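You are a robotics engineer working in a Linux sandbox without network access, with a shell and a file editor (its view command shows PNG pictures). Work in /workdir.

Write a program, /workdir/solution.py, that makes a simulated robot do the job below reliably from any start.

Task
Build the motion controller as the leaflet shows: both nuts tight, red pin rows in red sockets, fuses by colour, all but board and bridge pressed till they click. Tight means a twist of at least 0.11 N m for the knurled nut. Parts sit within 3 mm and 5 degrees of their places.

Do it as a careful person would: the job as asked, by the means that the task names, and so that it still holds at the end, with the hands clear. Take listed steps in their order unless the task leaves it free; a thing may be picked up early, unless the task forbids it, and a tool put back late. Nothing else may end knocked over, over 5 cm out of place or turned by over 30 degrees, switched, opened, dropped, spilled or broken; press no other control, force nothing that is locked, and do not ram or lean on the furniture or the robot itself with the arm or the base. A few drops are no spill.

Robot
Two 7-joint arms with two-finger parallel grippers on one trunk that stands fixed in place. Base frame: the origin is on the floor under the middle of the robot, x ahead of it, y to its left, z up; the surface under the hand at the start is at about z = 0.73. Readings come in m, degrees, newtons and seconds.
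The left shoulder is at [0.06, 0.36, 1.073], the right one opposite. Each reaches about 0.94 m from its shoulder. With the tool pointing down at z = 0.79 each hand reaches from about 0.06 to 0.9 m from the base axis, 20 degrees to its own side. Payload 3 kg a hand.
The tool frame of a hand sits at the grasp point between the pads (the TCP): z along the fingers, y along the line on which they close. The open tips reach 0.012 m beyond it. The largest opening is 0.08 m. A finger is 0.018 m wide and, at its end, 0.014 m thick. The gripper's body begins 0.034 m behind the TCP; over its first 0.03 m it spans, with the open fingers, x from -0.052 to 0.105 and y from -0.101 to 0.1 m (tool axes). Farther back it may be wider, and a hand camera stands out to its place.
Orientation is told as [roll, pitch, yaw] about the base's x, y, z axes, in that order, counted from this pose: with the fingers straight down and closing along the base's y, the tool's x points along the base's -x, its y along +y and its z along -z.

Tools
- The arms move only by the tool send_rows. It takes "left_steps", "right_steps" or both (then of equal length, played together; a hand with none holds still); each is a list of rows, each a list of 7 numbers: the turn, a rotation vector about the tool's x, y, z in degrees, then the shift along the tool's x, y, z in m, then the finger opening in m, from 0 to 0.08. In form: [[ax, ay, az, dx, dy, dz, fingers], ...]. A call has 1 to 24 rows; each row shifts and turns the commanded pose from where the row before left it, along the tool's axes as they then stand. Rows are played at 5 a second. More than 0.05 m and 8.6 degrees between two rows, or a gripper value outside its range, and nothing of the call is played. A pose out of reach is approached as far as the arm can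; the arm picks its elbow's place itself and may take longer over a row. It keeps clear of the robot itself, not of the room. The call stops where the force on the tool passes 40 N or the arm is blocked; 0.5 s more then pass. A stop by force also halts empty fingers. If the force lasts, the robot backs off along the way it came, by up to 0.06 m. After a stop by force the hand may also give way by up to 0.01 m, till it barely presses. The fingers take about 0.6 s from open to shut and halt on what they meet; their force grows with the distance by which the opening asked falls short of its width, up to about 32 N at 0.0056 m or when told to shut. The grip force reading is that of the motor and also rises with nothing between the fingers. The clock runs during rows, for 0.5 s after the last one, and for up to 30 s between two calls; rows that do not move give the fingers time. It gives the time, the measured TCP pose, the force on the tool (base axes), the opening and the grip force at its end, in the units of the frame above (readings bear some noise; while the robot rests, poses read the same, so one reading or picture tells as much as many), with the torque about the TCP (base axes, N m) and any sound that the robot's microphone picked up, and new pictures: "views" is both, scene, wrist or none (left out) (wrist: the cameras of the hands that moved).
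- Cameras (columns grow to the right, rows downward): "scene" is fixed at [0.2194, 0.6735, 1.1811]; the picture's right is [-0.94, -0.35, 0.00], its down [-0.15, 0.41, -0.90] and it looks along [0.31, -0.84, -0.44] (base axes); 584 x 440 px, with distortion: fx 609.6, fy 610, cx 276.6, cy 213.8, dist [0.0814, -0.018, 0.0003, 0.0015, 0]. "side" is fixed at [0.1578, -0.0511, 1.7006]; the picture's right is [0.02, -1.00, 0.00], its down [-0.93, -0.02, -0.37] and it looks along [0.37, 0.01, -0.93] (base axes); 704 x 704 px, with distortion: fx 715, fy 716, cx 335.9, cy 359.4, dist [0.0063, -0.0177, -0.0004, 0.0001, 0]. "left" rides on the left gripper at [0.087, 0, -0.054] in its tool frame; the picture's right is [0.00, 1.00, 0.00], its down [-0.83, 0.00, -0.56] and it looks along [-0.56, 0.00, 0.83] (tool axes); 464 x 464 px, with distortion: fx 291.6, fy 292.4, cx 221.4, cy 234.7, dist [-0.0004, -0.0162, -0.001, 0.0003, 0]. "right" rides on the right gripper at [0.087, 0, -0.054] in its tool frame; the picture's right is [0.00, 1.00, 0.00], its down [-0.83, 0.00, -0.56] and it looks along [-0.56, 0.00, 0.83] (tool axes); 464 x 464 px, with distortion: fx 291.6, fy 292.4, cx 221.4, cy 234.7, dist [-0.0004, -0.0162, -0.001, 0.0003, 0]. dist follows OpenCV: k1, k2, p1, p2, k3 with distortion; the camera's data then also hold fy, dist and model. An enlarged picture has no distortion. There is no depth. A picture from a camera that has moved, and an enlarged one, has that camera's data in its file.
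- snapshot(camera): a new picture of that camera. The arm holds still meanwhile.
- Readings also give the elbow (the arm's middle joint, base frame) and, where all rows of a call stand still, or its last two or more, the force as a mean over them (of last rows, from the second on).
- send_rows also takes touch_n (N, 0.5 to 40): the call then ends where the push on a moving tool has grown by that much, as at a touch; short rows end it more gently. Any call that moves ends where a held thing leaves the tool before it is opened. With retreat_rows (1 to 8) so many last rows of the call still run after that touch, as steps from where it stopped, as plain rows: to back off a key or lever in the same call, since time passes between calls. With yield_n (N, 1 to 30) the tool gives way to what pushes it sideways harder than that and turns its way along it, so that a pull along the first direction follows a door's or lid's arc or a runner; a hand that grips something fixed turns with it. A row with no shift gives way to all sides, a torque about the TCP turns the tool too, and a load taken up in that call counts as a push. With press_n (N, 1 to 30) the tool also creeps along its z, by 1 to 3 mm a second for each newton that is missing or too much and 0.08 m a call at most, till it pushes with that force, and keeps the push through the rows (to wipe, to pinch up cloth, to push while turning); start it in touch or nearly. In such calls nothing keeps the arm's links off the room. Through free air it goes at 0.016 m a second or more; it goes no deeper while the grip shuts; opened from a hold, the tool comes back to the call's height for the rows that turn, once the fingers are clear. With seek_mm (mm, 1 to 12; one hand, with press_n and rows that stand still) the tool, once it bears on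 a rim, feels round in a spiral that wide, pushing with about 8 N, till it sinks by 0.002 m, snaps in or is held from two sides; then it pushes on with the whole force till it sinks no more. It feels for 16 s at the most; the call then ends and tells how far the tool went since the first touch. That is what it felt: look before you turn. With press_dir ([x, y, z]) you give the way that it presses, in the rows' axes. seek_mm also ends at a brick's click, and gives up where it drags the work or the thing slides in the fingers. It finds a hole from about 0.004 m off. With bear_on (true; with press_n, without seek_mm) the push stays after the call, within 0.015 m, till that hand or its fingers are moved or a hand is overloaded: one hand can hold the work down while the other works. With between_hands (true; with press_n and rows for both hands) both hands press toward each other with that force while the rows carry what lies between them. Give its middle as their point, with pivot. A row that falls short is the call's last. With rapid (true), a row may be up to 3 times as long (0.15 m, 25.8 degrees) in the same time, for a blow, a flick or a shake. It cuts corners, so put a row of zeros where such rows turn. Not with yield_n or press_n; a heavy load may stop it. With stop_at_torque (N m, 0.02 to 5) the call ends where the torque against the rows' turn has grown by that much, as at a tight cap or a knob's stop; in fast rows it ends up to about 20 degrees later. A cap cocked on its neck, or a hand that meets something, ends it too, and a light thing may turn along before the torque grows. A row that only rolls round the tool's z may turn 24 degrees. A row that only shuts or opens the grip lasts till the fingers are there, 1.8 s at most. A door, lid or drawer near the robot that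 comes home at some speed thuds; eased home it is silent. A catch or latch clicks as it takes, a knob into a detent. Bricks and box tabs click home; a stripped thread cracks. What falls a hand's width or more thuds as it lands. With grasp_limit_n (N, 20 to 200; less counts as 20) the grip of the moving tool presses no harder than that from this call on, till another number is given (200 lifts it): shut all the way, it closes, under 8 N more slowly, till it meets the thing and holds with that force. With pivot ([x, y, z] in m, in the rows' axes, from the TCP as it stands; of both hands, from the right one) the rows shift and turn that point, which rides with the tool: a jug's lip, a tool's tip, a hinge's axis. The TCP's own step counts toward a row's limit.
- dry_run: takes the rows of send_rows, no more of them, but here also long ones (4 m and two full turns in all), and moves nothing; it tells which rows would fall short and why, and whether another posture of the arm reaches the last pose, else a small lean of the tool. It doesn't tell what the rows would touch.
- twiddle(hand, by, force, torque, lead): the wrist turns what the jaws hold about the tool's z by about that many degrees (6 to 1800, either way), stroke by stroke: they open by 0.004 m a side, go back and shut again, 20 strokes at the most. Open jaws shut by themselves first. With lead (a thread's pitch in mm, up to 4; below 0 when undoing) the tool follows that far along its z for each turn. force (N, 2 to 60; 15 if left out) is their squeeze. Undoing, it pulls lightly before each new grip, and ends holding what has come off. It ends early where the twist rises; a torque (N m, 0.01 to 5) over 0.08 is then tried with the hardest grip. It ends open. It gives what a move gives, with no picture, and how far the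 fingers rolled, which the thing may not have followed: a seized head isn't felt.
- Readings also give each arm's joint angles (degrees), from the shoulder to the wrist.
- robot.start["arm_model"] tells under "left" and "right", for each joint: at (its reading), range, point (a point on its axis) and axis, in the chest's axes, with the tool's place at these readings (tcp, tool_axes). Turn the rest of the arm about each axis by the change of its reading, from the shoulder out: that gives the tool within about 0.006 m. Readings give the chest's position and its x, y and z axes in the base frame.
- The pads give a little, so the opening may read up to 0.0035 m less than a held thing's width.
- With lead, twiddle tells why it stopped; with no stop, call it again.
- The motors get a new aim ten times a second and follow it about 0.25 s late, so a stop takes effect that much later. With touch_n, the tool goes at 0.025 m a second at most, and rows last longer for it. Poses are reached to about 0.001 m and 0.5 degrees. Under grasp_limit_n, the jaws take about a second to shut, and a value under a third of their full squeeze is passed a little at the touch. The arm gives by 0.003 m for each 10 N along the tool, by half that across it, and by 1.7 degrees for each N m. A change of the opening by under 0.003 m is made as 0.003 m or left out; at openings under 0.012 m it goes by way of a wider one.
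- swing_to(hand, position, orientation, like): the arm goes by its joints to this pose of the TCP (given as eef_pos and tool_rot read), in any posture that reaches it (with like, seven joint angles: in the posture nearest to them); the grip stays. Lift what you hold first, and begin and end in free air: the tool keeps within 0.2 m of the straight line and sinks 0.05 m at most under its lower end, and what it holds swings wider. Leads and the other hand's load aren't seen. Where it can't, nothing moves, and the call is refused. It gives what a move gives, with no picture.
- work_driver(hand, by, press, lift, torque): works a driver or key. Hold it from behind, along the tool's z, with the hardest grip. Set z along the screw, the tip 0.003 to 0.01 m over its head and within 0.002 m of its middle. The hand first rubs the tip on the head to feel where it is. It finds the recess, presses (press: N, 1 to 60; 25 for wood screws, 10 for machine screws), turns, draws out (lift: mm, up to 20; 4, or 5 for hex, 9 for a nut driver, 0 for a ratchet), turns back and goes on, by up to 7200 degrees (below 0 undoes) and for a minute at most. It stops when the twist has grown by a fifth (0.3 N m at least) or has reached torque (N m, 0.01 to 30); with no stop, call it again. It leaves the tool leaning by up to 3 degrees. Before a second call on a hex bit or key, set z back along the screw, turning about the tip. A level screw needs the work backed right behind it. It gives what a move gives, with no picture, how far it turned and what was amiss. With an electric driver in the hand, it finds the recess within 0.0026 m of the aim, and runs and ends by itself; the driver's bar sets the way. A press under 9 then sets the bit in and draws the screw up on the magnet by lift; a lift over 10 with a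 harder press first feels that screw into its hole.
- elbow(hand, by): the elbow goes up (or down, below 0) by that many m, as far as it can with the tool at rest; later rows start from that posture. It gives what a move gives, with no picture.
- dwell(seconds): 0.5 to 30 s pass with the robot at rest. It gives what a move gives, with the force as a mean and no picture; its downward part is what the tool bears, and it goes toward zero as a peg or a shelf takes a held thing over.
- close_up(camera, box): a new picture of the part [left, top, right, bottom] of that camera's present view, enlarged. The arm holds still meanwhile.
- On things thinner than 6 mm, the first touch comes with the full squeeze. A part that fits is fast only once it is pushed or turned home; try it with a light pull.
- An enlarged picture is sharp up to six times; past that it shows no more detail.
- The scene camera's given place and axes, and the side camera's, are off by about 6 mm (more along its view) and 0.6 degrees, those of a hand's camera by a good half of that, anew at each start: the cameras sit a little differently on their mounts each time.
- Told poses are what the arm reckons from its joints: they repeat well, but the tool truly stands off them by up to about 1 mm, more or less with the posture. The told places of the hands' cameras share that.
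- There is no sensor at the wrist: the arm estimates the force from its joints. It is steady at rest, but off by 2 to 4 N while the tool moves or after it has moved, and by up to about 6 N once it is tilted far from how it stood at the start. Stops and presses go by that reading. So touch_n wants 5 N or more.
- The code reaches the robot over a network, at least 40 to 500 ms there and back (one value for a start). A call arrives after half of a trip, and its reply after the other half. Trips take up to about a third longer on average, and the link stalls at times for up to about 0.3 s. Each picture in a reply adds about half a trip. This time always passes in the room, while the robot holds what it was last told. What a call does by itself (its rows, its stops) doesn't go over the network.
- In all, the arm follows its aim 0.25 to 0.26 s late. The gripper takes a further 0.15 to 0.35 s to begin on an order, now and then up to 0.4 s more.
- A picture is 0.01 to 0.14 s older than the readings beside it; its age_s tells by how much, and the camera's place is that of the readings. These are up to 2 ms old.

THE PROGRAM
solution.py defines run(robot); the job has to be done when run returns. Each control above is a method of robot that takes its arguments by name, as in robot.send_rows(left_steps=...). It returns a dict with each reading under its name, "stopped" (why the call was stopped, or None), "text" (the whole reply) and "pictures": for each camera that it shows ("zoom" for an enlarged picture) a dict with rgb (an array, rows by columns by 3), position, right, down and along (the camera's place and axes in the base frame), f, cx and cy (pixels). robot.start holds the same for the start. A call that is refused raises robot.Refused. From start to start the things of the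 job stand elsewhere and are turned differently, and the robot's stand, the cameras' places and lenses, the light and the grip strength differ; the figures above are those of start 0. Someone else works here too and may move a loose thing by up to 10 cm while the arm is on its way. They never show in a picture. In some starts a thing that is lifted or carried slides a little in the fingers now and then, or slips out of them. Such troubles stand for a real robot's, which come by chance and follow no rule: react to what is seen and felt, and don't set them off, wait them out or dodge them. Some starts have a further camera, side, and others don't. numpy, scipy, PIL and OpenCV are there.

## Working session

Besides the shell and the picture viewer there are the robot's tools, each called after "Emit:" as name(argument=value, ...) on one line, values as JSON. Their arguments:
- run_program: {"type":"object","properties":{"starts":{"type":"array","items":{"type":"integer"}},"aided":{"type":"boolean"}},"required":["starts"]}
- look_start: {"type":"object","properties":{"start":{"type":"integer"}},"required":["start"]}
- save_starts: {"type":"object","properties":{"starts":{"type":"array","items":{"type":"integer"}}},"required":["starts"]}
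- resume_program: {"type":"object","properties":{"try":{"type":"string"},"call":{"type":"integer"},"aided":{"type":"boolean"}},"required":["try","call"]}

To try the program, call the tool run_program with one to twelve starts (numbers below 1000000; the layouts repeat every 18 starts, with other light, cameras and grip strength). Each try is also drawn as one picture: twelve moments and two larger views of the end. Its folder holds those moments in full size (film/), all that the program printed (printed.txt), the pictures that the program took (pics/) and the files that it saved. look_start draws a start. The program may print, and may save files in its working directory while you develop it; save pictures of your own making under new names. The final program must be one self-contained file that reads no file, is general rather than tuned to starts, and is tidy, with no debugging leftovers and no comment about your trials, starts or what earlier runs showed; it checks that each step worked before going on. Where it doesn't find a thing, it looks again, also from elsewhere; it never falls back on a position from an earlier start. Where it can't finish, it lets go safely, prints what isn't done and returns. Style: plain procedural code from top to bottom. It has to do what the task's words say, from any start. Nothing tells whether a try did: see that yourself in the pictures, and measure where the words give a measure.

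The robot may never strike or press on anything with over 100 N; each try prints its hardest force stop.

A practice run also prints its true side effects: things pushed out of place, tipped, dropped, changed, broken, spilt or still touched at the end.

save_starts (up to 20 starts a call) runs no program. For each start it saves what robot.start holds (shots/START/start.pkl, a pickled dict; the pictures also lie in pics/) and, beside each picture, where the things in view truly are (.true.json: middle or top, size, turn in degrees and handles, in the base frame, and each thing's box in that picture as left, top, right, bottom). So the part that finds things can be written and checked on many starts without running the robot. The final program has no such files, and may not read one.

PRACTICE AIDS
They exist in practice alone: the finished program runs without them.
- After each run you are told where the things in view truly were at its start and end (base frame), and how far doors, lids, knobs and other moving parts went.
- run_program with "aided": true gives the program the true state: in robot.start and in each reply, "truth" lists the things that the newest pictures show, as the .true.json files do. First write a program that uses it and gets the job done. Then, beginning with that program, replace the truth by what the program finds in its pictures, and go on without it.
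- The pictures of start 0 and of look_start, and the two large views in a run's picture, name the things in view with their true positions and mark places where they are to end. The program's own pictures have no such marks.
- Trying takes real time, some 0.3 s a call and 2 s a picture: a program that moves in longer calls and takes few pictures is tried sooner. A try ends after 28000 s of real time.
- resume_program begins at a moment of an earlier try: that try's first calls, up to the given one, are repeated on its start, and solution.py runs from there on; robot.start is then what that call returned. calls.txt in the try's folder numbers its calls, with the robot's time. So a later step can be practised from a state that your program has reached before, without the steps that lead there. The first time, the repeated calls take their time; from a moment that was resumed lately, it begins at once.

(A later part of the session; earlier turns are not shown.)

```bash
cd /workdir; cat src/a_head.py src/b_arm.py src/c_model.py
```

```text
"""Builds the motion controller from the leaflet with two arms.

The hand cameras are calibrated on the fingers. Every part is found by colour and measured by
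fitting a model of its edges to enlarged pictures. Parts that lie on their side are stood up by
passing them from one hand to the other. Each move is checked against a model of the room, and
each step is checked before the next one begins.

Poses are 4 x 4 matrices in metres; the sizes of parts are written in millimetres.
"""
import itertools

import cv2
import numpy as np
from scipy import ndimage
from scipy.spatial import ConvexHull
from scipy.spatial.transform import Rotation

MM = 0.001
SIGNS = np.array(list(itertools.product((-1, 1), repeat=3)))
HANDS = ("right", "left")
OTHER = {"left": "right", "right": "left"}

# What the program knows at present: the robot, its last readings, the room and the things in it.
state = {}
arms = {"right": {}, "left": {}}
things = []


class Trouble(Exception):
    """A step did not work."""


# ---------------------------------------------------------------------------------------------
# Poses
# ---------------------------------------------------------------------------------------------

def pose(position=(0, 0, 0), rotation=None):
    result = np.eye(4)
    result[:3, 3] = position
    if rotation is not None:
        result[:3, :3] = rotation
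    return result


def shift(x=0.0, y=0.0, z=0.0):
    return pose((x, y, z))


def turn(axis, degrees):
    return pose(rotation=Rotation.from_euler(axis, degrees, degrees=True).as_matrix())


def from_vector(vector):
    """The pose of a shift (m) and a rotation vector (radians)."""
    return pose(vector[:3], Rotation.from_rotvec(vector[3:]).as_matrix())


def to_vector(matrix):
    return np.r_[matrix[:3, 3], Rotation.from_matrix(matrix[:3, :3]).as_rotvec()]


def inverse(matrix):
    return np.linalg.inv(matrix)


def moved(matrix, points):
    return np.asarray(points, float) @ matrix[:3, :3].T + matrix[:3, 3]


def raised(matrix, height):
    return shift(z=height) @ matrix


def apart(first, second):
    """The distance (m) and the angle (degrees) between two poses."""
    step = to_vector(inverse(first) @ second)
    return np.linalg.norm(step[:3]), np.degrees(np.linalg.norm(step[3:]))


def is_near(first, second, distance, angle):
    return np.less(apart(first, second), (distance, angle)).all()


def unit(vector):
    return vector / (np.linalg.norm(vector, axis=-1, keepdims=True) + 1e-12)


FINGERS_DOWN = turn("y", 180)


def hand_pose(position, yaw=0.0, pitch=0.0):
    return pose(position) @ turn("z", yaw) @ turn("y", pitch) @ FINGERS_DOWN


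# ---------------------------------------------------------------------------------------------
# The shape and the reach of the arms
# ---------------------------------------------------------------------------------------------

# The right arm's links (offset, length, twist) and the mapping from their angles to the joints'
# readings. The left arm is its mirror image.
LINKS = ((0, 0, 0), (0, 0, -90), (0, 0.316, 90), (0.0825, 0, 90), (-0.0825, 0.384, -90), (0, 0, 90),
         (0.088, 0, 90))
LINK_FRAMES = [turn("x", twist) @ shift(offset, 0, length) for offset, length, twist in LINKS]
TOOL_ON_WRIST = shift(z=0.207) @ turn("z", 135)
JOINT_SIGN = np.array([1, 1, 1, -1, 1, -1, 1])
JOINT_ZERO = np.array([0, 0, 0, 0, 0, 180, -45])
SHOULDER = np.array([0.06, -0.36, 1.073])
MIRROR = {"right": np.eye(4), "left": np.diag([1.0, -1, 1, 1])}
JOINT_LOW = np.array([-150, -90, -150, -165, -152, 12, -152])
JOINT_HIGH = np.array([150, 90, 150, -34, 152, 200, 152])


def lump(low, high, radius=0.0):
    """A box with rounded edges, given in mm, as one row: middle, axes, half sizes, radius."""
    low, high = np.array(low) * MM, np.array(high) * MM
    return np.r_[(low + high) / 2, np.eye(3).ravel(), np.abs(high - low) / 2, radius * MM][None]


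def placed(matrix, lumps):
    """The lumps at one pose, or at each of a stack of poses."""
    rotation = matrix[..., None, :3, :3]
    middle = (rotation @ lumps[:, :3, None])[..., 0] + matrix[..., None, :3, 3]
    axes = rotation @ lumps[:, 3:12].reshape(-1, 3, 3)
    sizes = np.broadcast_to(lumps[:, 12:], middle.shape[:-1] + (4,))
    return np.concatenate([middle, axes.reshape(middle.shape[:-1] + (9,)), sizes], -1)


def corners_of(lumps):
    return (lumps[:, None, :3] + (SIGNS * (lumps[:, None, 12:15] + lumps[:, None, 15:]))
            @ lumps[:, 3:12].reshape(-1, 3, 3).transpose(0, 2, 1)).reshape(-1, 3)


def clearance(lumps, others, limit=0.05):
    """How far a set of lumps, or each of a stack of sets, at least stays from the others."""
    flat = lumps.reshape(-1, 16)
    result = np.full(len(flat), limit)
    axes = others[:, 3:12].reshape(-1, 3, 3)
    local = np.abs((flat[:, :3] @ axes).transpose(1, 0, 2) - np.einsum("ni,nij->nj", others[:, :3], axes))
    rough = np.linalg.norm(np.maximum(local - others[:, 12:15], 0), axis=2) - others[:, 15]
    rough -= (np.linalg.norm(flat[:, 12:15], axis=1) + flat[:, 15])[:, None]
    rows, columns = np.nonzero(rough < limit)
    for begin in range(0, len(rows), 20000):
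        i, j = rows[begin:begin + 20000], columns[begin:begin + 20000]
        a, b = flat[i], others[j]
        axes_a = a[:, 3:12].reshape(-1, 3, 3)
        relative = axes_a.transpose(0, 2, 1) @ axes[j]
        between = np.einsum("ni,nij->nj", b[:, :3] - a[:, :3], axes_a)
        own, theirs = np.broadcast_to(np.eye(3), relative.shape), relative.transpose(0, 2, 1)
        near_a = np.clip(between, -a[:, 12:15], a[:, 12:15])
        towards = np.clip(np.einsum("ni,nij->nj", near_a - between, relative), -b[:, 12:15], b[:, 12:15])
        near_b = between + np.einsum("nij,nj->ni", relative, towards)
        nearest = near_b - np.clip(near_b, -a[:, 12:15], a[:, 12:15])
        crossed = np.cross(own[:, :, None], theirs[:, None]).reshape(-1, 9, 3)
        ways = np.concatenate([own, theirs, crossed, nearest[:, None]], 1)
        length = np.linalg.norm(ways, axis=2)
        span = (np.abs(ways @ between[:, :, None]) - np.abs(ways) @ a[:, 12:15, None]
                - np.abs(ways @ relative) @ b[:, 12:15, None])[..., 0]
        gap = np.where(length > 1e-5, span / np.maximum(length, 1e-5), -1).max(1) - a[:, 15] - b[:, 15]
        np.minimum.at(result, i, np.maximum(gap, rough[i, j]))
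    return result.reshape(lumps.shape[:-1]).min(-1)


ARM_LUMPS = ((0, lump((0, 0, -300), (0, 0, -60), 75)), (0, lump((0, -75, 0), (0, 75, 0), 60)),
             (2, lump((0, 0, -250), (0, 0, -70), 62)), (3, lump((0, 0, -58), (0, 0, 58), 57)),
             (4, lump((0, 0, -320), (0, 0, -220), 60)), (4, lump((-10, 50, -200), (10, 80, -140), 32)),
             (4, lump((-10, 80, -140), (10, 95, -30), 28)), (4, lump((0, 0, 0), (0, 80, 0), 54)),
             (5, lump((10, -5, 0), (88, 32, 0), 50)), (6, lump((0, 0, 10), (0, 0, 70), 46)),
             (6, placed(turn("z", 45), lump((40, -14, 76), (68, 14, 86), 18))))
PALM = np.vstack([lump((-15, -94, -50), (15, 94, -40), 6), lump((-14, -93, -98), (14, 93, -55), 10),
                  lump((-52, -17, -82), (-28, 17, -44)), lump((40, -7, -85), (85, 7, -62)),
                  placed(shift(0.089, 0, -0.062) @ turn("y", -34), lump((-13, -13, -13), (13, 13, 13)))])
FINGER = np.vstack([lump((-9, 0, -7), (9, 15, 12)), lump((-10, 8, -20), (10, 22, -7)),
                    lump((-11, 10, -35), (11, 26, -20))])


def finger_lumps(opening):
    one = placed(shift(y=opening / 2), FINGER)
    return np.vstack([one, placed(turn("z", 180), one)])


def hand_lumps(opening):
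    return np.vstack([finger_lumps(opening), PALM])


def spins(radians):
    """A stack of turns about z."""
    result = np.zeros(np.shape(radians) + (4, 4)) + np.eye(4)
    result[..., 0, 0] = result[..., 1, 1] = np.cos(radians)
    result[..., 1, 0] = np.sin(radians)
    result[..., 0, 1] = -result[..., 1, 0]
    return result


def link_poses(hand, angles):
    """The pose of each link, for link angles in degrees (one posture or a stack)."""
    frame, frames = MIRROR[hand] @ pose(SHOULDER), []
    for index, link in enumerate(LINK_FRAMES):
        frame = frame @ link @ spins(np.radians(angles[..., index]))
        frames.append(frame)
    return frames


def tool_pose(hand, angles):
    return link_poses(hand, angles)[6] @ TOOL_ON_WRIST @ MIRROR[hand]


def arm_lumps(hand, angles, on_tool):
    frames = link_poses(hand, angles)
    return np.concatenate([placed(frames[link], lumps) for link, lumps in ARM_LUMPS]
                          + [placed(frames[6] @ TOOL_ON_WRIST @ MIRROR[hand], on_tool)], -2)


def solve_links(wrist, q7):
    """For each angle of the last joint, the four postures of the right arm that give the wrist's pose."""
    sixth = wrist @ spins(-q7) @ inverse(LINK_FRAMES[6])
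    back = np.einsum("nji,nj->ni", sixth[:, :3, :3], SHOULDER - sixth[:, :3, 3])
    upper, fore = np.hypot(0.316, 0.0825), np.hypot(0.384, 0.0825)
    found = []
    with np.errstate(invalid="ignore"):
        q4 = np.arccos((upper ** 2 + fore ** 2 - (back ** 2).sum(1)) / (2 * upper * fore))
        q4 += np.arctan2(0.316, 0.0825) + np.arctan2(0.384, 0.0825) - 2 * np.pi
        across = 0.0825 - 0.0825 * np.cos(q4) - 0.316 * np.sin(q4)
        lean = np.arcsin((0.0825 * np.sin(q4) - 0.316 * np.cos(q4) - 0.384) / np.hypot(back[:, 0], back[:, 1]))
        for angle in (lean, np.pi - lean):
            q6 = angle - np.arctan2(back[:, 1], back[:, 0])
            q5 = np.arctan2(0, across) - np.arctan2(-back[:, 2], np.cos(q6) * back[:, 0] - np.sin(q6) * back[:, 1])
            third = sixth
            for q, link in ((q6, 5), (q5, 4), (q4, 3)):
                third = third @ spins(-q) @ inverse(LINK_FRAMES[link])
            q2 = np.arccos(np.clip(third[:, 2, 2], -1, 1))
            q1, q3 = np.arctan2(third[:, 1, 2], third[:, 0, 2]), np.arctan2(third[:, 2, 1], -third[:, 2, 0])
            found += [(q1, q2, q3, q4, q5, q6, q7), (q1 + np.pi, -q2, q3 + np.pi, q4, q5, q6, q7)]
        return (np.degrees(found).transpose(0, 2, 1) - JOINT_LOW) % 360 + JOINT_LOW


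def all_postures(hand, tool):
    """Postures that reach the tool's pose, a few degrees apart."""
    wrist = MIRROR[hand] @ tool @ MIRROR[hand] @ inverse(TOOL_ON_WRIST)
    q7 = np.radians(np.linspace(JOINT_LOW[6], JOINT_HIGH[6], 150))
    found = solve_links(wrist, q7)
    for _ in range(2):
        allowed = (found <= JOINT_HIGH).all(2)
        if not allowed.any():
            break
        jump = np.nan_to_num(np.abs((np.diff(found, axis=1) + 180) % 360 - 180).max(2), nan=12)
        length = np.r_[0, np.cumsum((jump * (allowed[:, 1:] | allowed[:, :-1])).max(0) + 0.01)]
        q7 = np.interp(np.arange(0, length[-1], 4.0), length, q7)
        found = solve_links(wrist, q7)
    return found[(found <= JOINT_HIGH).all(2)]


def strain(angles):
    """How awkward postures are: twisted links, a stretched arm and joints near their ends."""
    room = np.minimum(angles - JOINT_LOW, JOINT_HIGH - angles)
    return (((angles / (110, 150, 55, np.inf, 90, np.inf, 170)) ** 2).sum(-1)
            + (np.maximum(1 - room / 20, 0) ** 2).sum(-1))


# ---------------------------------------------------------------------------------------------
# Models made of convex pieces, and what a camera sees of them
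# ---------------------------------------------------------------------------------------------

COLOURS = ("wood", "purple", "red", "blue", "navy", "yellow", "green", "orange", "brass", "grey", "black", "any")
ANY = COLOURS.index("any")
WOOD = np.array([160.0, 128, 92])
# Hue and its spread, least and most saturation, least brightness; in glare the colours are paler.
HUES = (("wood", 31, 9.5, 0.31, 0.53, 34), ("purple", 275, 32, 0.25, 2, 20), ("red", 353, 21, 0.4, 2, 24),
        ("blue", 217, 24, 0.42, 2, 24), ("navy", 230, 38, 0.16, 2, 20), ("yellow", 50, 12, 0.62, 2, 50),
        ("green", 125, 52, 0.28, 2, 16), ("orange", 23, 11, 0.56, 2, 45), ("brass", 45, 21, 0.52, 2, 24),
        ("brass", 53, 13, 0.22, 2, 40), ("purple", 300, 38, 0.14, 2, 170), ("blue", 225, 28, 0.17, 2, 170),
        ("green", 115, 42, 0.14, 2, 170), ("red", 358, 16, 0.25, 2, 170))


def cuboid(colour, x, y, bottom, top, width, depth, bevel=0.0):
    half = np.array([width, depth, top - bottom]) / 2
    corners = SIGNS * half if not bevel else np.vstack([SIGNS * (half - bevel * (1 - axis)) for axis in np.eye(3)])
    return colour, corners + (x, y, (bottom + top) / 2)


def plate(colour, bottom, top, width, depth, radius):
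    angles = np.radians(np.arange(0, 91, 22.5))
    arc = np.c_[np.cos(angles), np.sin(angles)] * radius + (width / 2 - radius, depth / 2 - radius)
    return colour, np.vstack([np.c_[arc * sign[:2], np.full(len(arc), top if sign[2] > 0 else bottom)]
                              for sign in SIGNS])


def turned(colour, x, y, profile, sides=20):
    """A round piece from its (height, radius) pairs."""
    angles = np.arange(sides) * 2 * np.pi / sides
    return colour, np.vstack([np.c_[x + radius * np.cos(angles), y + radius * np.sin(angles), 0 * angles + height]
                              for height, radius in profile])


def spot(colour, x, y, height, radius):
    """A round mark or the mouth of a hole in a level face."""
    return turned(colour, x, y, ((height - 0.1, radius), (height + 0.02, radius)), 24)


def make_model(pieces, error=0.07):
    """A model of these pieces, whose edges lie about that many mm off the real ones."""
    corners, planes, edges, faces, owner = [], [], [], [], []
    for index, (_, points) in enumerate(pieces):
        hull = ConvexHull(points)
        same = np.abs(hull.equations[:, None] - hull.equations).max(2) < 1e-6
        face = same.argmax(1)
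        first = sum(map(len, corners))
        for one, (triangle, neighbours) in enumerate(zip(hull.simplices, hull.neighbors)):
            for side, two in enumerate(neighbours):
                if face[one] < face[two]:
                    edges.append(np.delete(triangle, side) + first)
                    faces.append(hull.equations[[one, two], :3])
                    owner.append(index)
        corners.append(points * MM)
        planes.append(hull.equations[np.unique(face)] * (1, 1, 1, MM))
    return dict(corners=np.vstack(corners), planes=planes, edges=np.array(edges), faces=np.array(faces),
                owner=np.array(owner), colour=np.array([COLOURS.index(colour) for colour, _ in pieces]),
                low=np.array([points.min(0) for points in corners]),
                high=np.array([points.max(0) for points in corners]), error=error * MM)


def middle_of(model):
    return (model["low"].min(0) + model["high"].max(0)) / 2


def project(picture, points):
    local = moved(inverse(picture["pose"]), points)
    return local[..., :2] / np.maximum(local[..., 2:], 1e-4) * picture["f"] + picture["centre"]


def rays(picture, pixels):
    """Directions in the base frame, of length 1 along the camera's axis."""
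    flat = (np.asarray(pixels, float) - picture["centre"]) / picture["f"]
    return np.concatenate([flat, np.ones(flat.shape[:-1] + (1,))], -1) @ picture["pose"][:3, :3].T


def on_level(picture, pixels, height):
    ways, eye = rays(picture, pixels), picture["pose"][:3, 3]
    return eye + ways * (height - eye[2]) / np.minimum(ways[..., 2:], -1e-3)


def cast(picture, pixels, scene):
    """For each pixel: the depth, the entry of the scene [(model, pose)], its piece and the colour met."""
    ways = rays(picture, pixels)
    depth = np.full(len(ways), np.inf)
    entry, piece, colour = np.full((3, len(ways)), -1)
    for number, (model, place) in enumerate(scene):
        ends = np.where(SIGNS[None] < 0, model["low"][:, None], model["high"][:, None])
        outline = project(picture, moved(place, ends))
        low, high = outline.min(1), outline.max(1)
        covered = np.nonzero(((pixels >= low.min(0)) & (pixels <= high.max(0))).all(1))[0]
        if not len(covered):
            continue
        eye, local = moved(inverse(place), picture["pose"][:3, 3]), ways[covered] @ place[:3, :3]
        u, v = pixels[covered].T
        for index, planes in enumerate(model["planes"]):
            near = np.nonzero((u >= low[index, 0]) & (u <= high[index, 0])
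                              & (v >= low[index, 1]) & (v <= high[index, 1]))[0]
            if not len(near):
                continue
            slope = planes[:, :3] @ local[near].T + 1e-15
            reach = -(planes[:, :3] @ eye + planes[:, 3])[:, None] / slope
            enter = np.where(slope < 0, reach, -np.inf).max(0)
            hit = (enter > 0) & (enter < np.where(slope > 0, reach, np.inf).min(0)) & (enter < depth[covered[near]])
            rows = covered[near[hit]]
            depth[rows], entry[rows], piece[rows], colour[rows] = enter[hit], number, index, model["colour"][index]
    return depth, entry, piece, colour


def visible_edges(picture, model, place, others, spacing):
    """Points on those edges of the model that the picture should show, about spacing pixels apart."""
    ends = moved(place, model["corners"])[model["edges"]]
    facing = np.einsum("eki,ei->ek", model["faces"] @ place[:3, :3].T, picture["pose"][:3, 3] - ends[:, 0]) > 0
    crease = facing.all(1) & ((model["faces"][:, 0] * model["faces"][:, 1]).sum(1) < 0.5)
    ahead = (moved(inverse(picture["pose"]), ends)[..., 2] > 0.02).all(1)
    span = np.diff(project(picture, ends), axis=1)[:, 0]
    count = np.round(np.linalg.norm(span, axis=1) / spacing + 0.25).astype(int)
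    count = np.minimum(count, 400) * (((facing.sum(1) == 1) | crease) & ahead)
    edge = np.repeat(np.arange(len(ends)), count)
    share = (np.arange(len(edge)) - np.repeat(np.cumsum(count) - count, count) + 0.5) / count[edge]
    points = ends[edge, 0] + share[:, None] * (ends[edge, 1] - ends[edge, 0])
    pixels = project(picture, points)
    keep = ((pixels > 6) & (pixels < picture["size"] - 7)).all(1)
    edge, share, points, pixels = edge[keep], share[keep], points[keep], pixels[keep]
    normal = unit(span[edge])[:, ::-1] * (1, -1)
    met = cast(picture, np.vstack([pixels - normal, pixels + normal]), [(model, place)] + others)
    depth, entry, piece, colour = (values.reshape(2, -1) for values in met)
    own = (entry == 0) & (piece == model["owner"][edge])
    outer, column = own[0].astype(int), np.arange(len(edge))
    inside, outside = model["colour"][model["owner"][edge]], colour[outer, column]
    behind = depth[outer, column] - moved(inverse(picture["pose"]), points)[:, 2]
    contour = (own.sum(0) == 1) & (behind > -0.5 * MM) & ((inside != outside) | (behind > 2 * MM))
    keep = contour | (own.all(0) & crease[edge])
    return {key: values[keep] for key, values in dict(
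        points=moved(inverse(place), points), normal=normal * (2 * outer - 1)[:, None], inside=inside,
        outside=outside, edge=edge, share=share).items()}


def within(values, low, high, soft):
    return np.clip(np.minimum(values - low, high - values) / (2 * soft) + 0.5, 0, 1)


def colour_shares(rgb):
    """For each colour, how well each pixel of a white-balanced picture fits it, from 0 to 255."""
    hue, saturation, value = cv2.split(cv2.cvtColor(cv2.GaussianBlur(rgb, (0, 0), 0.7), cv2.COLOR_RGB2HSV))
    shares = {}
    for name, middle, spread, palest, deepest, darkest in HUES:
        share = (within((hue - middle + 180) % 360 - 180, -spread, spread, 1.5 + spread / 6)
                 * within(saturation, palest, deepest, 0.04) * within(value, darkest, 999, darkest / 4))
        shares[name] = np.maximum(shares.get(name, 0), share)
    dull = within(saturation, -1, 0.31, 0.04)
    shares["grey"] = dull * within(value, 52, 999, 10)
    shares["black"] = np.maximum(within(value, -99, 30, 6), dull * within(value, -99, 95, 15))
    shares["any"] = 0.5 + 0 * hue
    return np.array([np.uint8(255 * shares[name]) for name in COLOURS])


def develop(shot, place, gains):
    """A picture ready for measuring, taken by a camera at this place."""
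    rgb = shot["rgb"].astype(np.float32) * np.float32(gains)
    return dict(pose=place, f=shot["f"], centre=np.array([shot["cx"], shot["cy"]]), size=len(rgb),
                smooth=np.int16(cv2.GaussianBlur(np.sqrt(rgb + 8) * 1000, (0, 0), 0.9)), shares=colour_shares(rgb),
                open=np.ones(rgb.shape[:2], np.uint8))


def wood_gains(rgb):
    """The gains that give the table top its usual colour."""
    pixels = cv2.blur(rgb.astype(np.float32), (5, 5))[::3, ::3].reshape(-1, 3) + 1
    tint = np.log(pixels[:, ::2] / pixels[:, 1:2])
    middle = np.log(WOOD[::2] / WOOD[1])
    for spread in (0.2, 0.12, 0.08, 0.08):
        wood = (np.linalg.norm(tint - middle, axis=1) < spread) & (pixels[:, 1] > 35) & (pixels[:, 0] < 250)
        if wood.sum() < 200:
            return np.ones(3)
        middle = np.median(tint[wood], 0)
    return WOOD / (np.exp([middle[0], 0, middle[1]]) * np.percentile(pixels[wood, 1], 65))


def evidence(picture, colour, low, high, step=1):
    """How much each cell between low and high speaks for the colour rather than for bare table."""
    field = np.zeros((high - low)[::-1], np.float32)
    first, last = np.clip([low, high], 0, picture["size"] // step)
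    if (last > first).all():
        part = np.s_[first[1] * step:last[1] * step, first[0] * step:last[0] * step]
        share, wood = (picture["shares"][index][part] / np.float32(255) for index in (colour, 0))
        value = share * (1 - wood) - (1 - share) * (0.3 + 0.7 * wood) if colour else 2 * (wood - 1)
        (left, top), (right, bottom) = first - low, last - low
        field[top:bottom, left:right] = cv2.resize(value * picture["open"][part], (int(right - left), int(bottom - top)),
                                                   interpolation=cv2.INTER_AREA)
    return field


def match_colours(picture, model, candidates, radius, others=(), normal=(0, 0, 1), detail=36, rim=0.0):
    """Slides each candidate pose in its plane to where the colours fit best: (area, share, pose).

    With a rim, bare table is expected that far round the outline.
    """
    eye = picture["pose"][:3, 3]
    scale = picture["f"] / max(moved(inverse(picture["pose"]) @ candidates[0], middle_of(model))[2], 0.03)
    step = max(1, int(round(np.linalg.norm(model["high"].max(0) - model["low"].min(0)) * scale / detail)))
    reach, rim = int(radius * scale / step) + 1, int(np.ceil(rim * scale / step))
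    outlines = np.array([project(picture, moved(place, model["corners"])) for place in candidates])
    outlines = np.clip(outlines, -picture["size"], 2 * picture["size"]) / step
    lows, highs = np.int64(np.floor(outlines.min(1))) - rim, np.int64(np.ceil(outlines.max(1))) + 1 + rim
    fields = {colour: evidence(picture, colour, lows.min(0) - reach, highs.max(0) + reach, step)
              for colour in {0, *model["colour"]} - {ANY}}
    offsets = np.stack(np.meshgrid(*[np.arange(-reach, reach + 1)] * 2), -1).reshape(-1, 2)
    found = []
    for place, low, high in zip(candidates, lows, highs):
        cells = np.stack(np.meshgrid(np.arange(low[0], high[0]), np.arange(low[1], high[1])), -1)
        _, entry, _, colour = cast(picture, (cells.reshape(-1, 2) + 0.5) * step - 0.5, [(model, place), *others])
        entry, colour = entry.reshape(cells.shape[:2]), colour.reshape(cells.shape[:2])
        around = cv2.dilate(np.uint8(entry == 0), np.ones((2 * rim + 1, 2 * rim + 1), np.uint8)) & (entry < 0)
        colour = np.where((entry == 0) & (colour != ANY), colour, around - 1.0)
        (left, top), (right, bottom) = low - lows.min(0), high - lows.min(0) + 2 * reach
        total = np.zeros(len(offsets))
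        for index in np.unique(colour[colour >= 0]):
            total += cv2.matchTemplate(fields[index][top:bottom, left:right], np.float32(colour == index),
                                       cv2.TM_CCORR).ravel()
        best = (total - 1e-3 * (offsets ** 2).sum(1)).argmax()
        middle = moved(place, middle_of(model))
        way = rays(picture, project(picture, middle) + offsets[best] * step)
        slid = eye + way * np.dot(middle - eye, normal) / np.dot(way, normal)
        found.append((total[best] * (step / scale) ** 2, total[best] / max((colour > 0).sum(), 1),
                      pose(slid - middle) @ place))
    return found


def best_matches(*arguments, **options):
    return sorted(match_colours(*arguments, **options), key=lambda match: -match[0])


def find_edges(picture, pixels, edges, window):
    """How far off each edge lies in the picture, along its normal, and how sure that is."""
    steps = np.arange(-np.ceil(window) - 3, np.ceil(window) + 3.1, 0.5)
    normal = edges["normal"]
    at = pixels[:, None] + steps[:, None] * normal[:, None]
    values = sum(cv2.remap(picture["smooth"], np.float32(at + aside * (normal[:, ::-1] * (1, -1))[:, None]), None,
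                           cv2.INTER_LINEAR, borderMode=cv2.BORDER_REPLICATE) / 150 for aside in (-1.3, 0, 1.3))
    slope = np.linalg.norm(values[:, 6:-4] - values[:, 4:-6], axis=2)
    u, v = np.clip(np.rint(at).astype(int), 0, picture["size"] - 1).transpose(2, 0, 1)
    own = picture["shares"][edges["inside"][:, None], v, u] / 255
    inner, outer = (own[:, :-12] + own[:, 2:-10]) / 2, (own[:, 12:] + own[:, 10:-2]) / 2
    same = (edges["inside"] == edges["outside"])[:, None]
    colours = (0.25 + 0.75 * inner) * (1 - 0.6 * np.where(same, 1 - outer, outer))
    before, top, after = slope[:, :-2], slope[:, 1:-1], slope[:, 2:]
    sure = ((top >= before) & (top > after)) * np.clip((top - 2) / 8, 0, None) ** 0.5 * colours
    best = np.arange(len(sure)), (sure * np.exp(-0.7 * (steps[6:-6] / window) ** 2)).argmax(1)
    bend = np.maximum(2 * top - before - after, 1e-6)
    return steps[6:-6][best[1]] + 0.25 * np.clip((after - before) / bend, -1, 1)[best], np.minimum(sure[best], 1)


def fit_pose(pictures, model, place, slack, others=(), axes=None, windows=(6, 4, 2.5, 1.5)):
    """Refines a pose on the edges in the pictures; gives it and the share of the edges that were found.

    slack is how far the pose may stray from the given one along (mm) and about (degrees) the axes.
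    """
    axes = np.eye(3) if axes is None else axes
    expected = place
    stiffness = 1 / (np.array(slack) * np.repeat((MM, np.pi / 180), 3)) ** 2
    middle, share = middle_of(model), 0.0
    for window in windows:
        found, centre = [], moved(place, middle)
        for picture in pictures:
            size = np.linalg.norm(np.ptp(project(picture, moved(place, model["corners"])), axis=0))
            edges = visible_edges(picture, model, place, list(others), np.clip(size / 70, 2, 5))
            if len(edges["points"]) < 8:
                continue
            points = moved(place, edges["points"])
            pixels = project(picture, points)
            error = model["error"] * picture["f"] / np.linalg.norm(centre - picture["pose"][:3, 3])
            grain = max(error, 1)
            offset, weight = find_edges(picture, pixels, edges, window * grain)
            along = np.stack([((project(picture, points + 1e-5 * axis) - pixels) * edges["normal"]).sum(1) / 1e-5
                              for axis in axes.T], 1) / grain
            # All the points of an edge share the error that the model has there.
            variance = 4 + np.bincount(edges["edge"], weight)[edges["edge"]] * (error / grain) ** 2
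            found.append((np.c_[along, np.cross((points - centre) @ axes, along)], offset / grain, weight, variance))
        if not found:
            return place, 0.0
        slopes, offsets, weights, variances = map(np.concatenate, zip(*found))
        strayed = np.r_[(centre - moved(expected, middle)) @ axes,
                        to_vector(place @ inverse(expected))[3:] @ axes]
        step = np.zeros(6)
        for tolerance in (1.0, 0.7, 0.5, 0.35, 0.3, 0.3):
            trust = weights / variances / (1 + ((offsets - slopes @ step) / (window * tolerance)) ** 2)
            step = np.linalg.solve(slopes.T @ (slopes * trust[:, None]) + np.diag(stiffness),
                                   slopes.T @ (trust * offsets) - stiffness * strayed)
        place = pose(centre) @ from_vector(np.r_[axes @ step[:3], axes @ step[3:]]) @ pose(-centre) @ place
        share = np.mean((np.abs(offsets - slopes @ step) < 1) & (weights > 0.15))
    return place, share
```

```bash
cd /workdir; cat src/d_parts.py src/e_motion.py
```

```text
# ---------------------------------------------------------------------------------------------
# The parts. Seen from the front of the finished controller, x is to the right, y to the back and
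# z up; a part's origin lies in the face on which it is seated.
# ---------------------------------------------------------------------------------------------

STUDS = ((-81, -4), (81, -4))
POST_PINS = ((-99, 30), (99, 30))
DRIVER_SOCKETS = [(x, 31) for x in range(-60, 61, 24)]
FUSE_SOCKETS = {"red": (-50, -4), "blue": (-26, -4), "yellow": (30, -4)}
BLOCK_SOCKETS = ((-56, -39), (-29, -39), (-2, -39))
RADIO_SOCKET = (44, -37)
RACK_HOLDERS = (-49, 0, 49)


def module(colour, row, pins):
    """A small circuit board on a red and a black row of pins."""
    length = pins * 2.54 + 0.05
    pieces = [cuboid(colour, 0, 0, 2.5, 4.1, 2 * row + 3, length, 0.24)]
    for x, shade in ((-row, "red"), (row, "black")):
        pieces += [cuboid(shade, x, 0, 0, 2.5, 2.8, length, 0.22), cuboid(shade, x, 0, 4.1, 5.1, 2.8, length, 0.22)]
        pieces += [turned("brass", x, 2.54 * (pin - pins / 2 + 0.5), ((-6, 0.42), (0, 0.42)), 4)
                   for pin in range(pins)]
    return pieces


def socket_pair(x, y, row, length):
    return [cuboid("red", x - row, y, 1.6, 10.1, 5.5, length), cuboid("black", x + row, y, 1.6, 10.1, 5.5, length)]


def fan_quarter(x, y):
    """A quarter of the fan, whose top falls towards the label in its middle."""
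    colour, points = plate("black", 0, 20, 40, 40, 3.2)
    inner = [(20, 0, 0), (20, 0, 20), (0, 20, 0), (0, 20, 20), (0, 0, 0), (0, 0, 15)]
    return colour, np.vstack([points[(points[:, :2] > 0).all(1)], inner]) * (x, y, 1)


def finger_pair(opening):
    def tip(inner, outer):
        return np.array([(side * x, y, z) for side in (-1, 1) for y in (inner, outer)
                         for x, z in ((8.25, -6.2), (8.25, 9.5), (6.3, 11.5))])

    shank = np.array([(side * x, y, z) for side in (-1, 1)
                      for x, y, z in ((9, 8.2, -6.2), (9, 15.7, -6.2), (10.4, 17.5, -22.5),
                                      (10.4, 25.3, -22.5))])
    return make_model([(colour, (points + (0, opening / MM / 2, 0)) * (1, side, 1)) for side in (-1, 1)
                       for colour, points in (("black", tip(0, 9.9)), ("any", tip(9.9, 14.9)), ("any", shank))])


FINGER_BACK = make_model([("grey", np.array([(side * x, y, z) for side in (-1, 1) for y in (-0.05, 0.05)
                                             for x, z in ((9, -6.5), (9, 7.6), (8.2, 9.9), (5.5, 11.7))]))])
VENTS = [turned("black", x, y, ((-0.1, 2), (0.02, 2)), 8) for x in range(-60, 61, 8) for y in range(-32, 33, 8)]
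SHAPES = {
    "power supply": [cuboid("grey", 0, 0, -32, 0, 214.2, 113.7, 0.8), cuboid("black", 65, -60, -24, -12, 64, 7)]
    + [turned("brass", x, y, ((0, 5.5), (8, 5.5)), 6) for x in (-81, 81) for y in (-44, -4, 43)]
    + [turned("any", x, y, ((8, 2), (18.3, 2), (20, 1)), 12) for x, y in STUDS]
    + [turned("any", 81, 43, ((8, 1.9), (13.5, 1.9), (16.5, 0.6)), 12)]
    + [turned("any", x, y, ((0, 3), (10.3, 3), (12.3, 1.7)), 12) for x, y in POST_PINS] + VENTS,
    "board": [plate("navy", 0, 1.6, 180, 104, 4), cuboid("any", 2.5, -3, 1.6, 23.5, 18.9, 15.9),
              cuboid("black", 56, -3, 1.6, 2.9, 14, 14)]
    + [spot("any", x, y, 1.6, 2.55) for x, y in STUDS + ((81, 43),)]
    + sum((socket_pair(x, y, 6.35, 22.8) for x, y in DRIVER_SOCKETS), socket_pair(*RADIO_SOCKET, 10.2, 17.6))
    + [cuboid(colour, x, y, 1.6, 10.6, 20.6, 7) for colour, (x, y) in FUSE_SOCKETS.items()]
    + [cuboid("green", x, y, 1.6, 11.1, 18.3, 11.3) for x, y in BLOCK_SOCKETS],
    "bridge": [plate("orange", 0, 7, 214, 48.2, 5), spot("any", 0, 0, 7, 18)]
    + [piece for side in (-1, 1) for piece in (
        cuboid("orange", side * 22.75, 0, 7, 13, 1.6, 47.1), cuboid("orange", 0, side * 22.75, 7, 13, 43.9, 1.6),
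        spot("any", side * 48, 0, 7, 13), spot("any", side * 99, 0, 7, 3.6))],
    "rack": [plate("black", 0, 2.5, 132, 28, 4)] + [cuboid("black", x, 0, 2.5, 10, 21, 7) for x in RACK_HOLDERS],
    "fan": [fan_quarter(x, y) for x, y, _ in SIGNS[::2]] + [spot("grey", 0, 0, 18.7, 8.2)],
    "driver": module("purple", 6.35, 8) + [cuboid("purple", 0, 0, 4.1, 6.5, 9.6, 14.85, 0.24)]
    + [cuboid("purple", x, 0, 6.5, 17.5, 1.3, 14.85, 0.24) for x in (-4.15, -1.38, 1.38, 4.15)],
    "radio": module("black", 10.2, 6) + [cuboid("grey", 0, 0, 4.1, 10.6, 15.9, 12.9, 0.2)],
    "block": [cuboid("green", 0, 0, 0, 15, 17, 13, 0.64), cuboid("green", 0, 0, -7.9, 0, 13.6, 6.8, 0.5)]
    + [spot("any", x, 0, 15.1, 2.83) for x in (-4.2, 4.2)],
    "nut": [turned("brass", 0, 0, ((4, 8.9), (14, 8.9))), turned("brass", 0, 0, ((0, 6.4), (4, 6.4))),
            spot("any", 0, 0, 14, 3.25), spot("any", 0, 0, 0.08, 3.25)],
    "post": [turned("grey", 0, 0, ((0, 7.2), (49, 7.2))), turned("grey", 0, 0, ((49, 3), (57.5, 3), (59.3, 1.9)))],
    **{colour + " fuse": [cuboid(colour, 0, 0, 0, 11, 18.4, 4.65, 0.3), cuboid(colour, 0, 0, 11, 13, 19.15, 5.5, 0.3)]
       + [cuboid("grey", x, 0, -6.5, 0, 5.1, 0.7) for x in (-4.7, 4.7)] for colour in FUSE_SOCKETS},
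}
MODELS = {kind: make_model(pieces, 0.2 if kind == "nut" else 0.07) for kind, pieces in SHAPES.items()}
LARGE = ("power supply", "board", "bridge", "rack", "controller")


def bulk(kind):
    """The room that a part takes up: its pieces if it is large, else one box."""
    low, high = MODELS[kind]["low"] / MM, MODELS[kind]["high"] / MM
    if kind in ("nut", "post"):
        radius = high[0, 0]
        return np.vstack([placed(turn("z", angle), lump((-radius, -radius / 2.4, 0), (radius, radius / 2.4, high[0, 2])))
                          for angle in (0, 45, 90, 135)] + [lump(low[-1], high[-1])])
    if kind in LARGE:
        return np.vstack([lump(one, two) for one, two in zip(low, high) if two[2] - one[2] > 0.5])
    return lump(low.min(0), high.max(0))


BULK = {kind: bulk(kind) for kind in MODELS}
# How many there are of each kind and the colour by which it is found, in the order of the search.
KINDS = {"board": (1, "navy"), "power supply": (1, "grey"), "bridge": (1, "orange"),
         "driver": (6, "purple"), "block": (3, "green"), "red fuse": (1, "red"), "blue fuse": (1, "blue"),
         "yellow fuse": (1, "yellow"), "rack": (1, "black"), "fan": (1, "black"), "nut": (2, "brass"),
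         "post": (2, "grey"), "radio": (1, "grey")}
FUSES = [colour + " fuse" for colour in FUSE_SOCKETS]
# The turn about its z after which a part is the same again, and how it lies when loose.
SYMMETRY = {"nut": 15, "post": 15, "fan": 90, "bridge": 180, "rack": 180, **dict.fromkeys(FUSES, 180)}
LYING = {"driver": turn("y", 103) @ turn("z", 180), "block": turn("x", 90), **dict.fromkeys(FUSES, turn("x", 88))}
# The steps of the leaflet, in their order: the part and its seat on the power supply.
STEPS = [(kind, pose(np.array(seat) * MM)) for kind, seat in (
    ("board", (0, 0, 8)), *(("nut", (x, y, 9.6)) for x, y in STUDS),
    *(("driver", (x, y, 18.1)) for x, y in DRIVER_SOCKETS),
    *((colour + " fuse", (x, y, 18.6)) for colour, (x, y) in FUSE_SOCKETS.items()),
    *(("block", (x, y, 19.1)) for x, y in BLOCK_SOCKETS), ("radio", (*RADIO_SOCKET, 18.1)),
    *(("post", (x, y, 0)) for x, y in POST_PINS), ("bridge", (0, 30, 49)), ("fan", (0, 30, 56)))]


def twins(kind):
    """The turns about its z that leave a part as it was."""
    return [turn("z", angle) for angle in range(0, 360, SYMMETRY.get(kind, 360))]


def ways_to_lie(kind):
    """The turns in which a part can come to rest on the table, the most upright first."""
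    faces = ConvexHull(MODELS[kind]["corners"]).equations
    middle = middle_of(MODELS[kind])
    found = []
    for face in faces[np.argsort(faces[:, 2])]:
        lying = pose(rotation=Rotation.align_vectors([(0, 0, -1)], [face[:3]])[0].as_matrix())
        foot = middle - face[:3] * (face[:3] @ middle + face[3]) + 0.6 * MM * SIGNS[::2] * (1, 1, 0) @ lying[:3, :3]
        if ((foot @ faces[:, :3].T + faces[:, 3] < 1e-7).all()
                and all((one @ twin)[2, :3] @ lying[2, :3] < 0.98 for one in found for twin in twins(kind))):
            found.append(lying)
    return found[:1] if kind in LARGE else found


WAYS_TO_LIE = {kind: ways_to_lie(kind) for kind in MODELS}
RACK_SEATS = [shift(x * MM, 0, 11.7 * MM) for x in RACK_HOLDERS]


# ---------------------------------------------------------------------------------------------
# Moving the arms
# ---------------------------------------------------------------------------------------------

WIDEST = 0.08
LINK_MARGINS = np.array([15] * 9 + [5] * 2) * MM
TRUNK = np.vstack([lump((-300, -600, 0), (175, 600, 745)), lump((-300, -120, 0), (100, 120, 1200))])
TABLE = lump((0, -2000, 0), (2000, 2000, 730))
PARKED = {"right": hand_pose((0.42, -0.37, 1.05)), "left": hand_pose((0.42, 0.40, 1.05))}


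def reading(hand, name):
    return np.array(state["reply"][f"{hand}_{name}"])


def told_pose(hand):
    rotation = Rotation.from_euler("xyz", reading(hand, "tool_rot"), degrees=True).as_matrix()
    return pose(reading(hand, "eef_pos"), rotation) @ FINGERS_DOWN


def posture(hand):
    return (reading(hand, "joint angles") - JOINT_ZERO) * JOINT_SIGN


def settle(hand, reply, target=None):
    """Takes in a reply; says whether the hand has come to its target."""
    state["reply"] = reply
    state["heard"] += str(reply.get("heard", ""))
    arm = arms[hand]
    arm["at"] = told_pose(hand) @ arm["bias"]
    if target is None or reply["stopped"]:
        return False
    distance, angle = apart(arm["at"], target)
    if distance < 1.2 * MM and angle < 0.8:
        arm["at"] = target
    return distance < 3 * MM and angle < 1.5


def rows_between(start, target, opening, step):
    distance, angle = apart(start, target)
    count = int(max(1, np.ceil(distance / step), np.ceil(angle / min(8.0, step * 400))))
    way = to_vector(inverse(start) @ target) / count
    return [[*np.degrees(way[3:]), *Rotation.from_rotvec(-row * way[3:]).apply(way[:3]), opening]
            for row in range(count)]


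def slide(hand, *targets, step=0.03, touch_n=None):
    """Moves the tool in straight lines through the targets; says whether it got to the last."""
    arm = arms[hand]
    rows = []
    for start, target in zip((arm["at"], *targets), targets):
        rows += rows_between(start, target, arm["opening"], step)
    for first in range(0, len(rows), 24):
        reply = state["robot"].send_rows(**{hand + "_steps": np.array(rows[first:first + 24]).tolist()},
                                         **(dict(touch_n=touch_n) if touch_n else {}))
        if reply["stopped"]:
            break
    return settle(hand, reply, targets[-1])


def set_fingers(hand, opening):
    """Opens or shuts the fingers; gives the gap that they have come to."""
    arm = arms[hand]
    arm["opening"] = float(np.clip(opening, 0, WIDEST))
    row = [0.0] * 6 + [arm["opening"]]
    settle(hand, state["robot"].send_rows(**{hand + "_steps": [row]}), arm["at"])
    return float(reading(hand, "finger_gap"))


def padded(lumps, margin):
    return lumps + np.r_[np.zeros(15), margin]


def tool_lumps(opening, kind=None, held=None):
    """The hand, and the part that it holds, each with the margin that it needs."""
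    lumps = [finger_lumps(opening), padded(PALM, 3 * MM)]
    return np.vstack(lumps + ([] if kind is None else [placed(held, BULK[kind])]))


def present_tool(hand):
    arm = arms[hand]
    gap = max(float(reading(hand, "finger_gap")), arm["opening"])
    return tool_lumps(gap, arm["thing"]["kind"], arm["held"]) if arm["thing"] else tool_lumps(gap)


def present_arm(hand):
    return arm_lumps(hand, posture(hand), present_tool(hand))


PARKED_ANGLES = {hand: min(all_postures(hand, PARKED[hand]), key=strain) for hand in HANDS}
PARKED_ARM = {hand: padded(arm_lumps(hand, PARKED_ANGLES[hand], tool_lumps(WIDEST)), 10 * MM) for hand in HANDS}


def obstacles(*skipped):
    """The room and the things that stand in it."""
    skipped += tuple(arm["thing"] for arm in arms.values())
    return np.vstack([state["room"]] + [placed(thing["pose"], BULK[thing["kind"]]) for thing in things
                                        if all(thing is not one for one in skipped)])


def ceiling(around):
    """The height of the tallest thing on the table."""
    return np.max(corners_of(around[len(state["room"]):])[:, 2], initial=state["table"])


def headroom(tool, lumps, around):
    """By how much the tool has to rise to be well above all the things on the table."""
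    return ceiling(around) + 0.017 - corners_of(placed(tool, lumps))[:, 2].min()


def airspace():
    return np.vstack([state["room"], lump((200, -700, 0), (950, 450, ceiling(obstacles()) / MM))])


def arm_room(hand, angles, around):
    """The clearance of the arm's links, beyond the margin that they need."""
    lumps = arm_lumps(hand, angles, np.zeros((0, 16)))
    lumps[..., 15] += LINK_MARGINS
    return np.minimum(clearance(lumps[..., 2:, :], around, 0.03), clearance(lumps[..., 3:, :], TRUNK, 0.03))


def good_postures(hand, tool, around, near=None):
    """The postures for a pose of the tool in which the links are clear, with their costs, best first."""
    found = all_postures(hand, tool)
    cost = strain(found) + (0 if near is None else (((found - near) / 150) ** 2).sum(1))
    order = np.argsort(cost)
    order = np.r_[order[:10], order[10::1 + len(order) // 60]]
    if not len(order):
        return found, cost
    room = arm_room(hand, found[order], around)
    cost = cost[order] + np.maximum(1 - room / 0.03, 0)
    keep = np.argsort(cost)
    keep = keep[room[keep] > 0]
    return found[order][keep], cost[keep]


def follow(hand, angles, tool):
    """The posture to which the arm comes when its tool goes a short way; None if it can't."""
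    found = () if angles is None else all_postures(hand, tool)
    change = np.abs(found - angles).max(1) if len(found) else [np.inf]
    return found[np.argmin(((found - angles) ** 2).sum(1))] if np.min(change) < 45 else None


def swing_is_clear(hand, start, end, around, tool):
    sweep = np.abs(end - start).max()
    share = np.linspace(0, 1, int(sweep / 2) + 4)
    path = start + share[:, None] * (end - start)
    places = tool_pose(hand, path)
    points = places[:, :3, 3]
    if (points[:, 2].min() < min(points[0, 2], points[-1, 2]) - 0.04
            or np.linalg.norm(points - points[0] - share[:, None] * (points[-1] - points[0]), axis=1).max() > 0.17):
        return False
    room = clearance(placed(places, tool), around, 0.03)
    allowed = np.minimum(room[0] + share * sweep * 0.2 * MM, room[-1] + (1 - share) * sweep * 0.2 * MM) - MM
    if (room < np.minimum(allowed, 0.012)).any():
        return False
    room = arm_room(hand, path, around)
    return room.min() >= min(room[0] - MM, room[-1] - MM, 0)


def is_clear(hand, angles, around, tool, margin=0.0):
    return (arm_room(hand, angles, around) > min(margin, 0)
            and clearance(placed(tool_pose(hand, angles), tool), around, 0.03) > margin)


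def shortened(path, is_free):
    """The stops of a path that can't be left out."""
    if len(path) == 1:
        return []
    farthest = next(index for index in range(len(path) - 1, 0, -1) if index == 1 or is_free(path[0], path[index]))
    return [path[farthest]] + shortened(path[farthest:], is_free)


def find_path(hand, end, around):
    """Postures through which the arm can swing to the last one, found by growing paths from both ends."""
    start, tool = posture(hand), present_tool(hand)

    def is_free(one, two):
        return swing_is_clear(hand, one, two, around, tool)

    if is_free(start, end):
        return [end]
    random = np.random.default_rng(0)
    leaving, coming, found = [[start]], [[end]], []
    for attempt in range(900):
        growing, waiting = (leaving, coming) if attempt % 2 else (coming, leaving)
        aim = random.dirichlet((0.7, 0.7, 0.5)) @ [start, end, PARKED_ANGLES[hand]] + random.normal(0, 8 + attempt / 25, 7)
        aim = np.clip(aim, JOINT_LOW + 5, JOINT_HIGH - 5)
        path = min(growing, key=lambda one: np.linalg.norm(one[-1] - aim))
        stop = path[-1] + (aim - path[-1]) * min(1, random.uniform(10, 60) / np.abs(aim - path[-1]).max())
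        if is_clear(hand, stop, around, tool, 0.012) and is_free(path[-1], stop):
            growing.append(path + [stop])
            rest = min(waiting, key=lambda one: np.linalg.norm(one[-1] - stop))
            if is_free(stop, rest[-1]):
                whole = growing[-1] + rest[::-1]
                found.append(shortened(whole if growing is leaving else whole[::-1], is_free))
        if len(found) == 4:
            break
    return min(found, default=None,
               key=lambda path: np.linalg.norm(np.diff([start] + path, axis=0), axis=1).sum() + 30 * len(path))


def swing_joints(hand, place, angles, splits=2):
    """One swing by the joints; where the robot refuses it, the same way in halves."""
    orientation = Rotation.from_matrix((place @ FINGERS_DOWN)[:3, :3]).as_euler("xyz", degrees=True)
    try:
        reply = state["robot"].swing_to(hand=hand, position=place[:3, 3].tolist(), orientation=orientation.tolist(),
                                        like=(angles * JOINT_SIGN + JOINT_ZERO).tolist())
    except state["robot"].Refused as refusal:
        if not splits:
            raise Trouble(f"a swing of the {hand} arm was refused: {refusal}")
        halfway = (posture(hand) + angles) / 2
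        swing_joints(hand, tool_pose(hand, halfway), halfway, splits - 1)
        return swing_joints(hand, place, angles, splits - 1)
    if not settle(hand, reply, place) and (reply["stopped"] or apart(arms[hand]["at"], place)[0] > 0.01):
        raise Trouble(f"the {hand} arm was stopped on its way: {reply['stopped']}")


def swing(hand, target, angles=None, opening=None):
    """Takes the hand through free air to the target; the other arm makes way if it has to."""
    other = OTHER[hand]
    rise = headroom(arms[hand]["at"], present_tool(hand), obstacles())
    if rise > 5 * MM:
        slide(hand, raised(arms[hand]["at"], rise))
    if opening is not None and opening < arms[hand]["opening"]:
        set_fingers(hand, opening)
    if angles is None:
        choice = good_postures(hand, target, np.vstack([airspace(), PARKED_ARM[other]]), posture(hand))[0]
        if not len(choice):
            raise Trouble(f"the {hand} arm can't reach its place")
        angles = choice[0]
    other_arm = padded(present_arm(other), 5 * MM)
    clear = is_clear(hand, angles, other_arm, present_tool(hand), -3 * MM)
    path = find_path(hand, angles, np.vstack([airspace(), other_arm])) if clear else None
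    if path is None and not (is_parked(other) or arms[other]["thing"] or target is PARKED[hand]):
        park(other)
        return swing(hand, target, angles, opening)
    if path is None:
        raise Trouble(f"the {hand} arm has no free way")
    for stop in path:
        swing_joints(hand, target if stop is angles else tool_pose(hand, stop), stop)
    if opening is not None and opening > arms[hand]["opening"]:
        set_fingers(hand, opening)


def is_parked(hand):
    return np.abs(posture(hand) - PARKED_ANGLES[hand]).max() < 15 and apart(arms[hand]["at"], PARKED[hand])[0] < 0.02


def park(hand):
    if not is_parked(hand):
        swing(hand, PARKED[hand], PARKED_ANGLES[hand])
```

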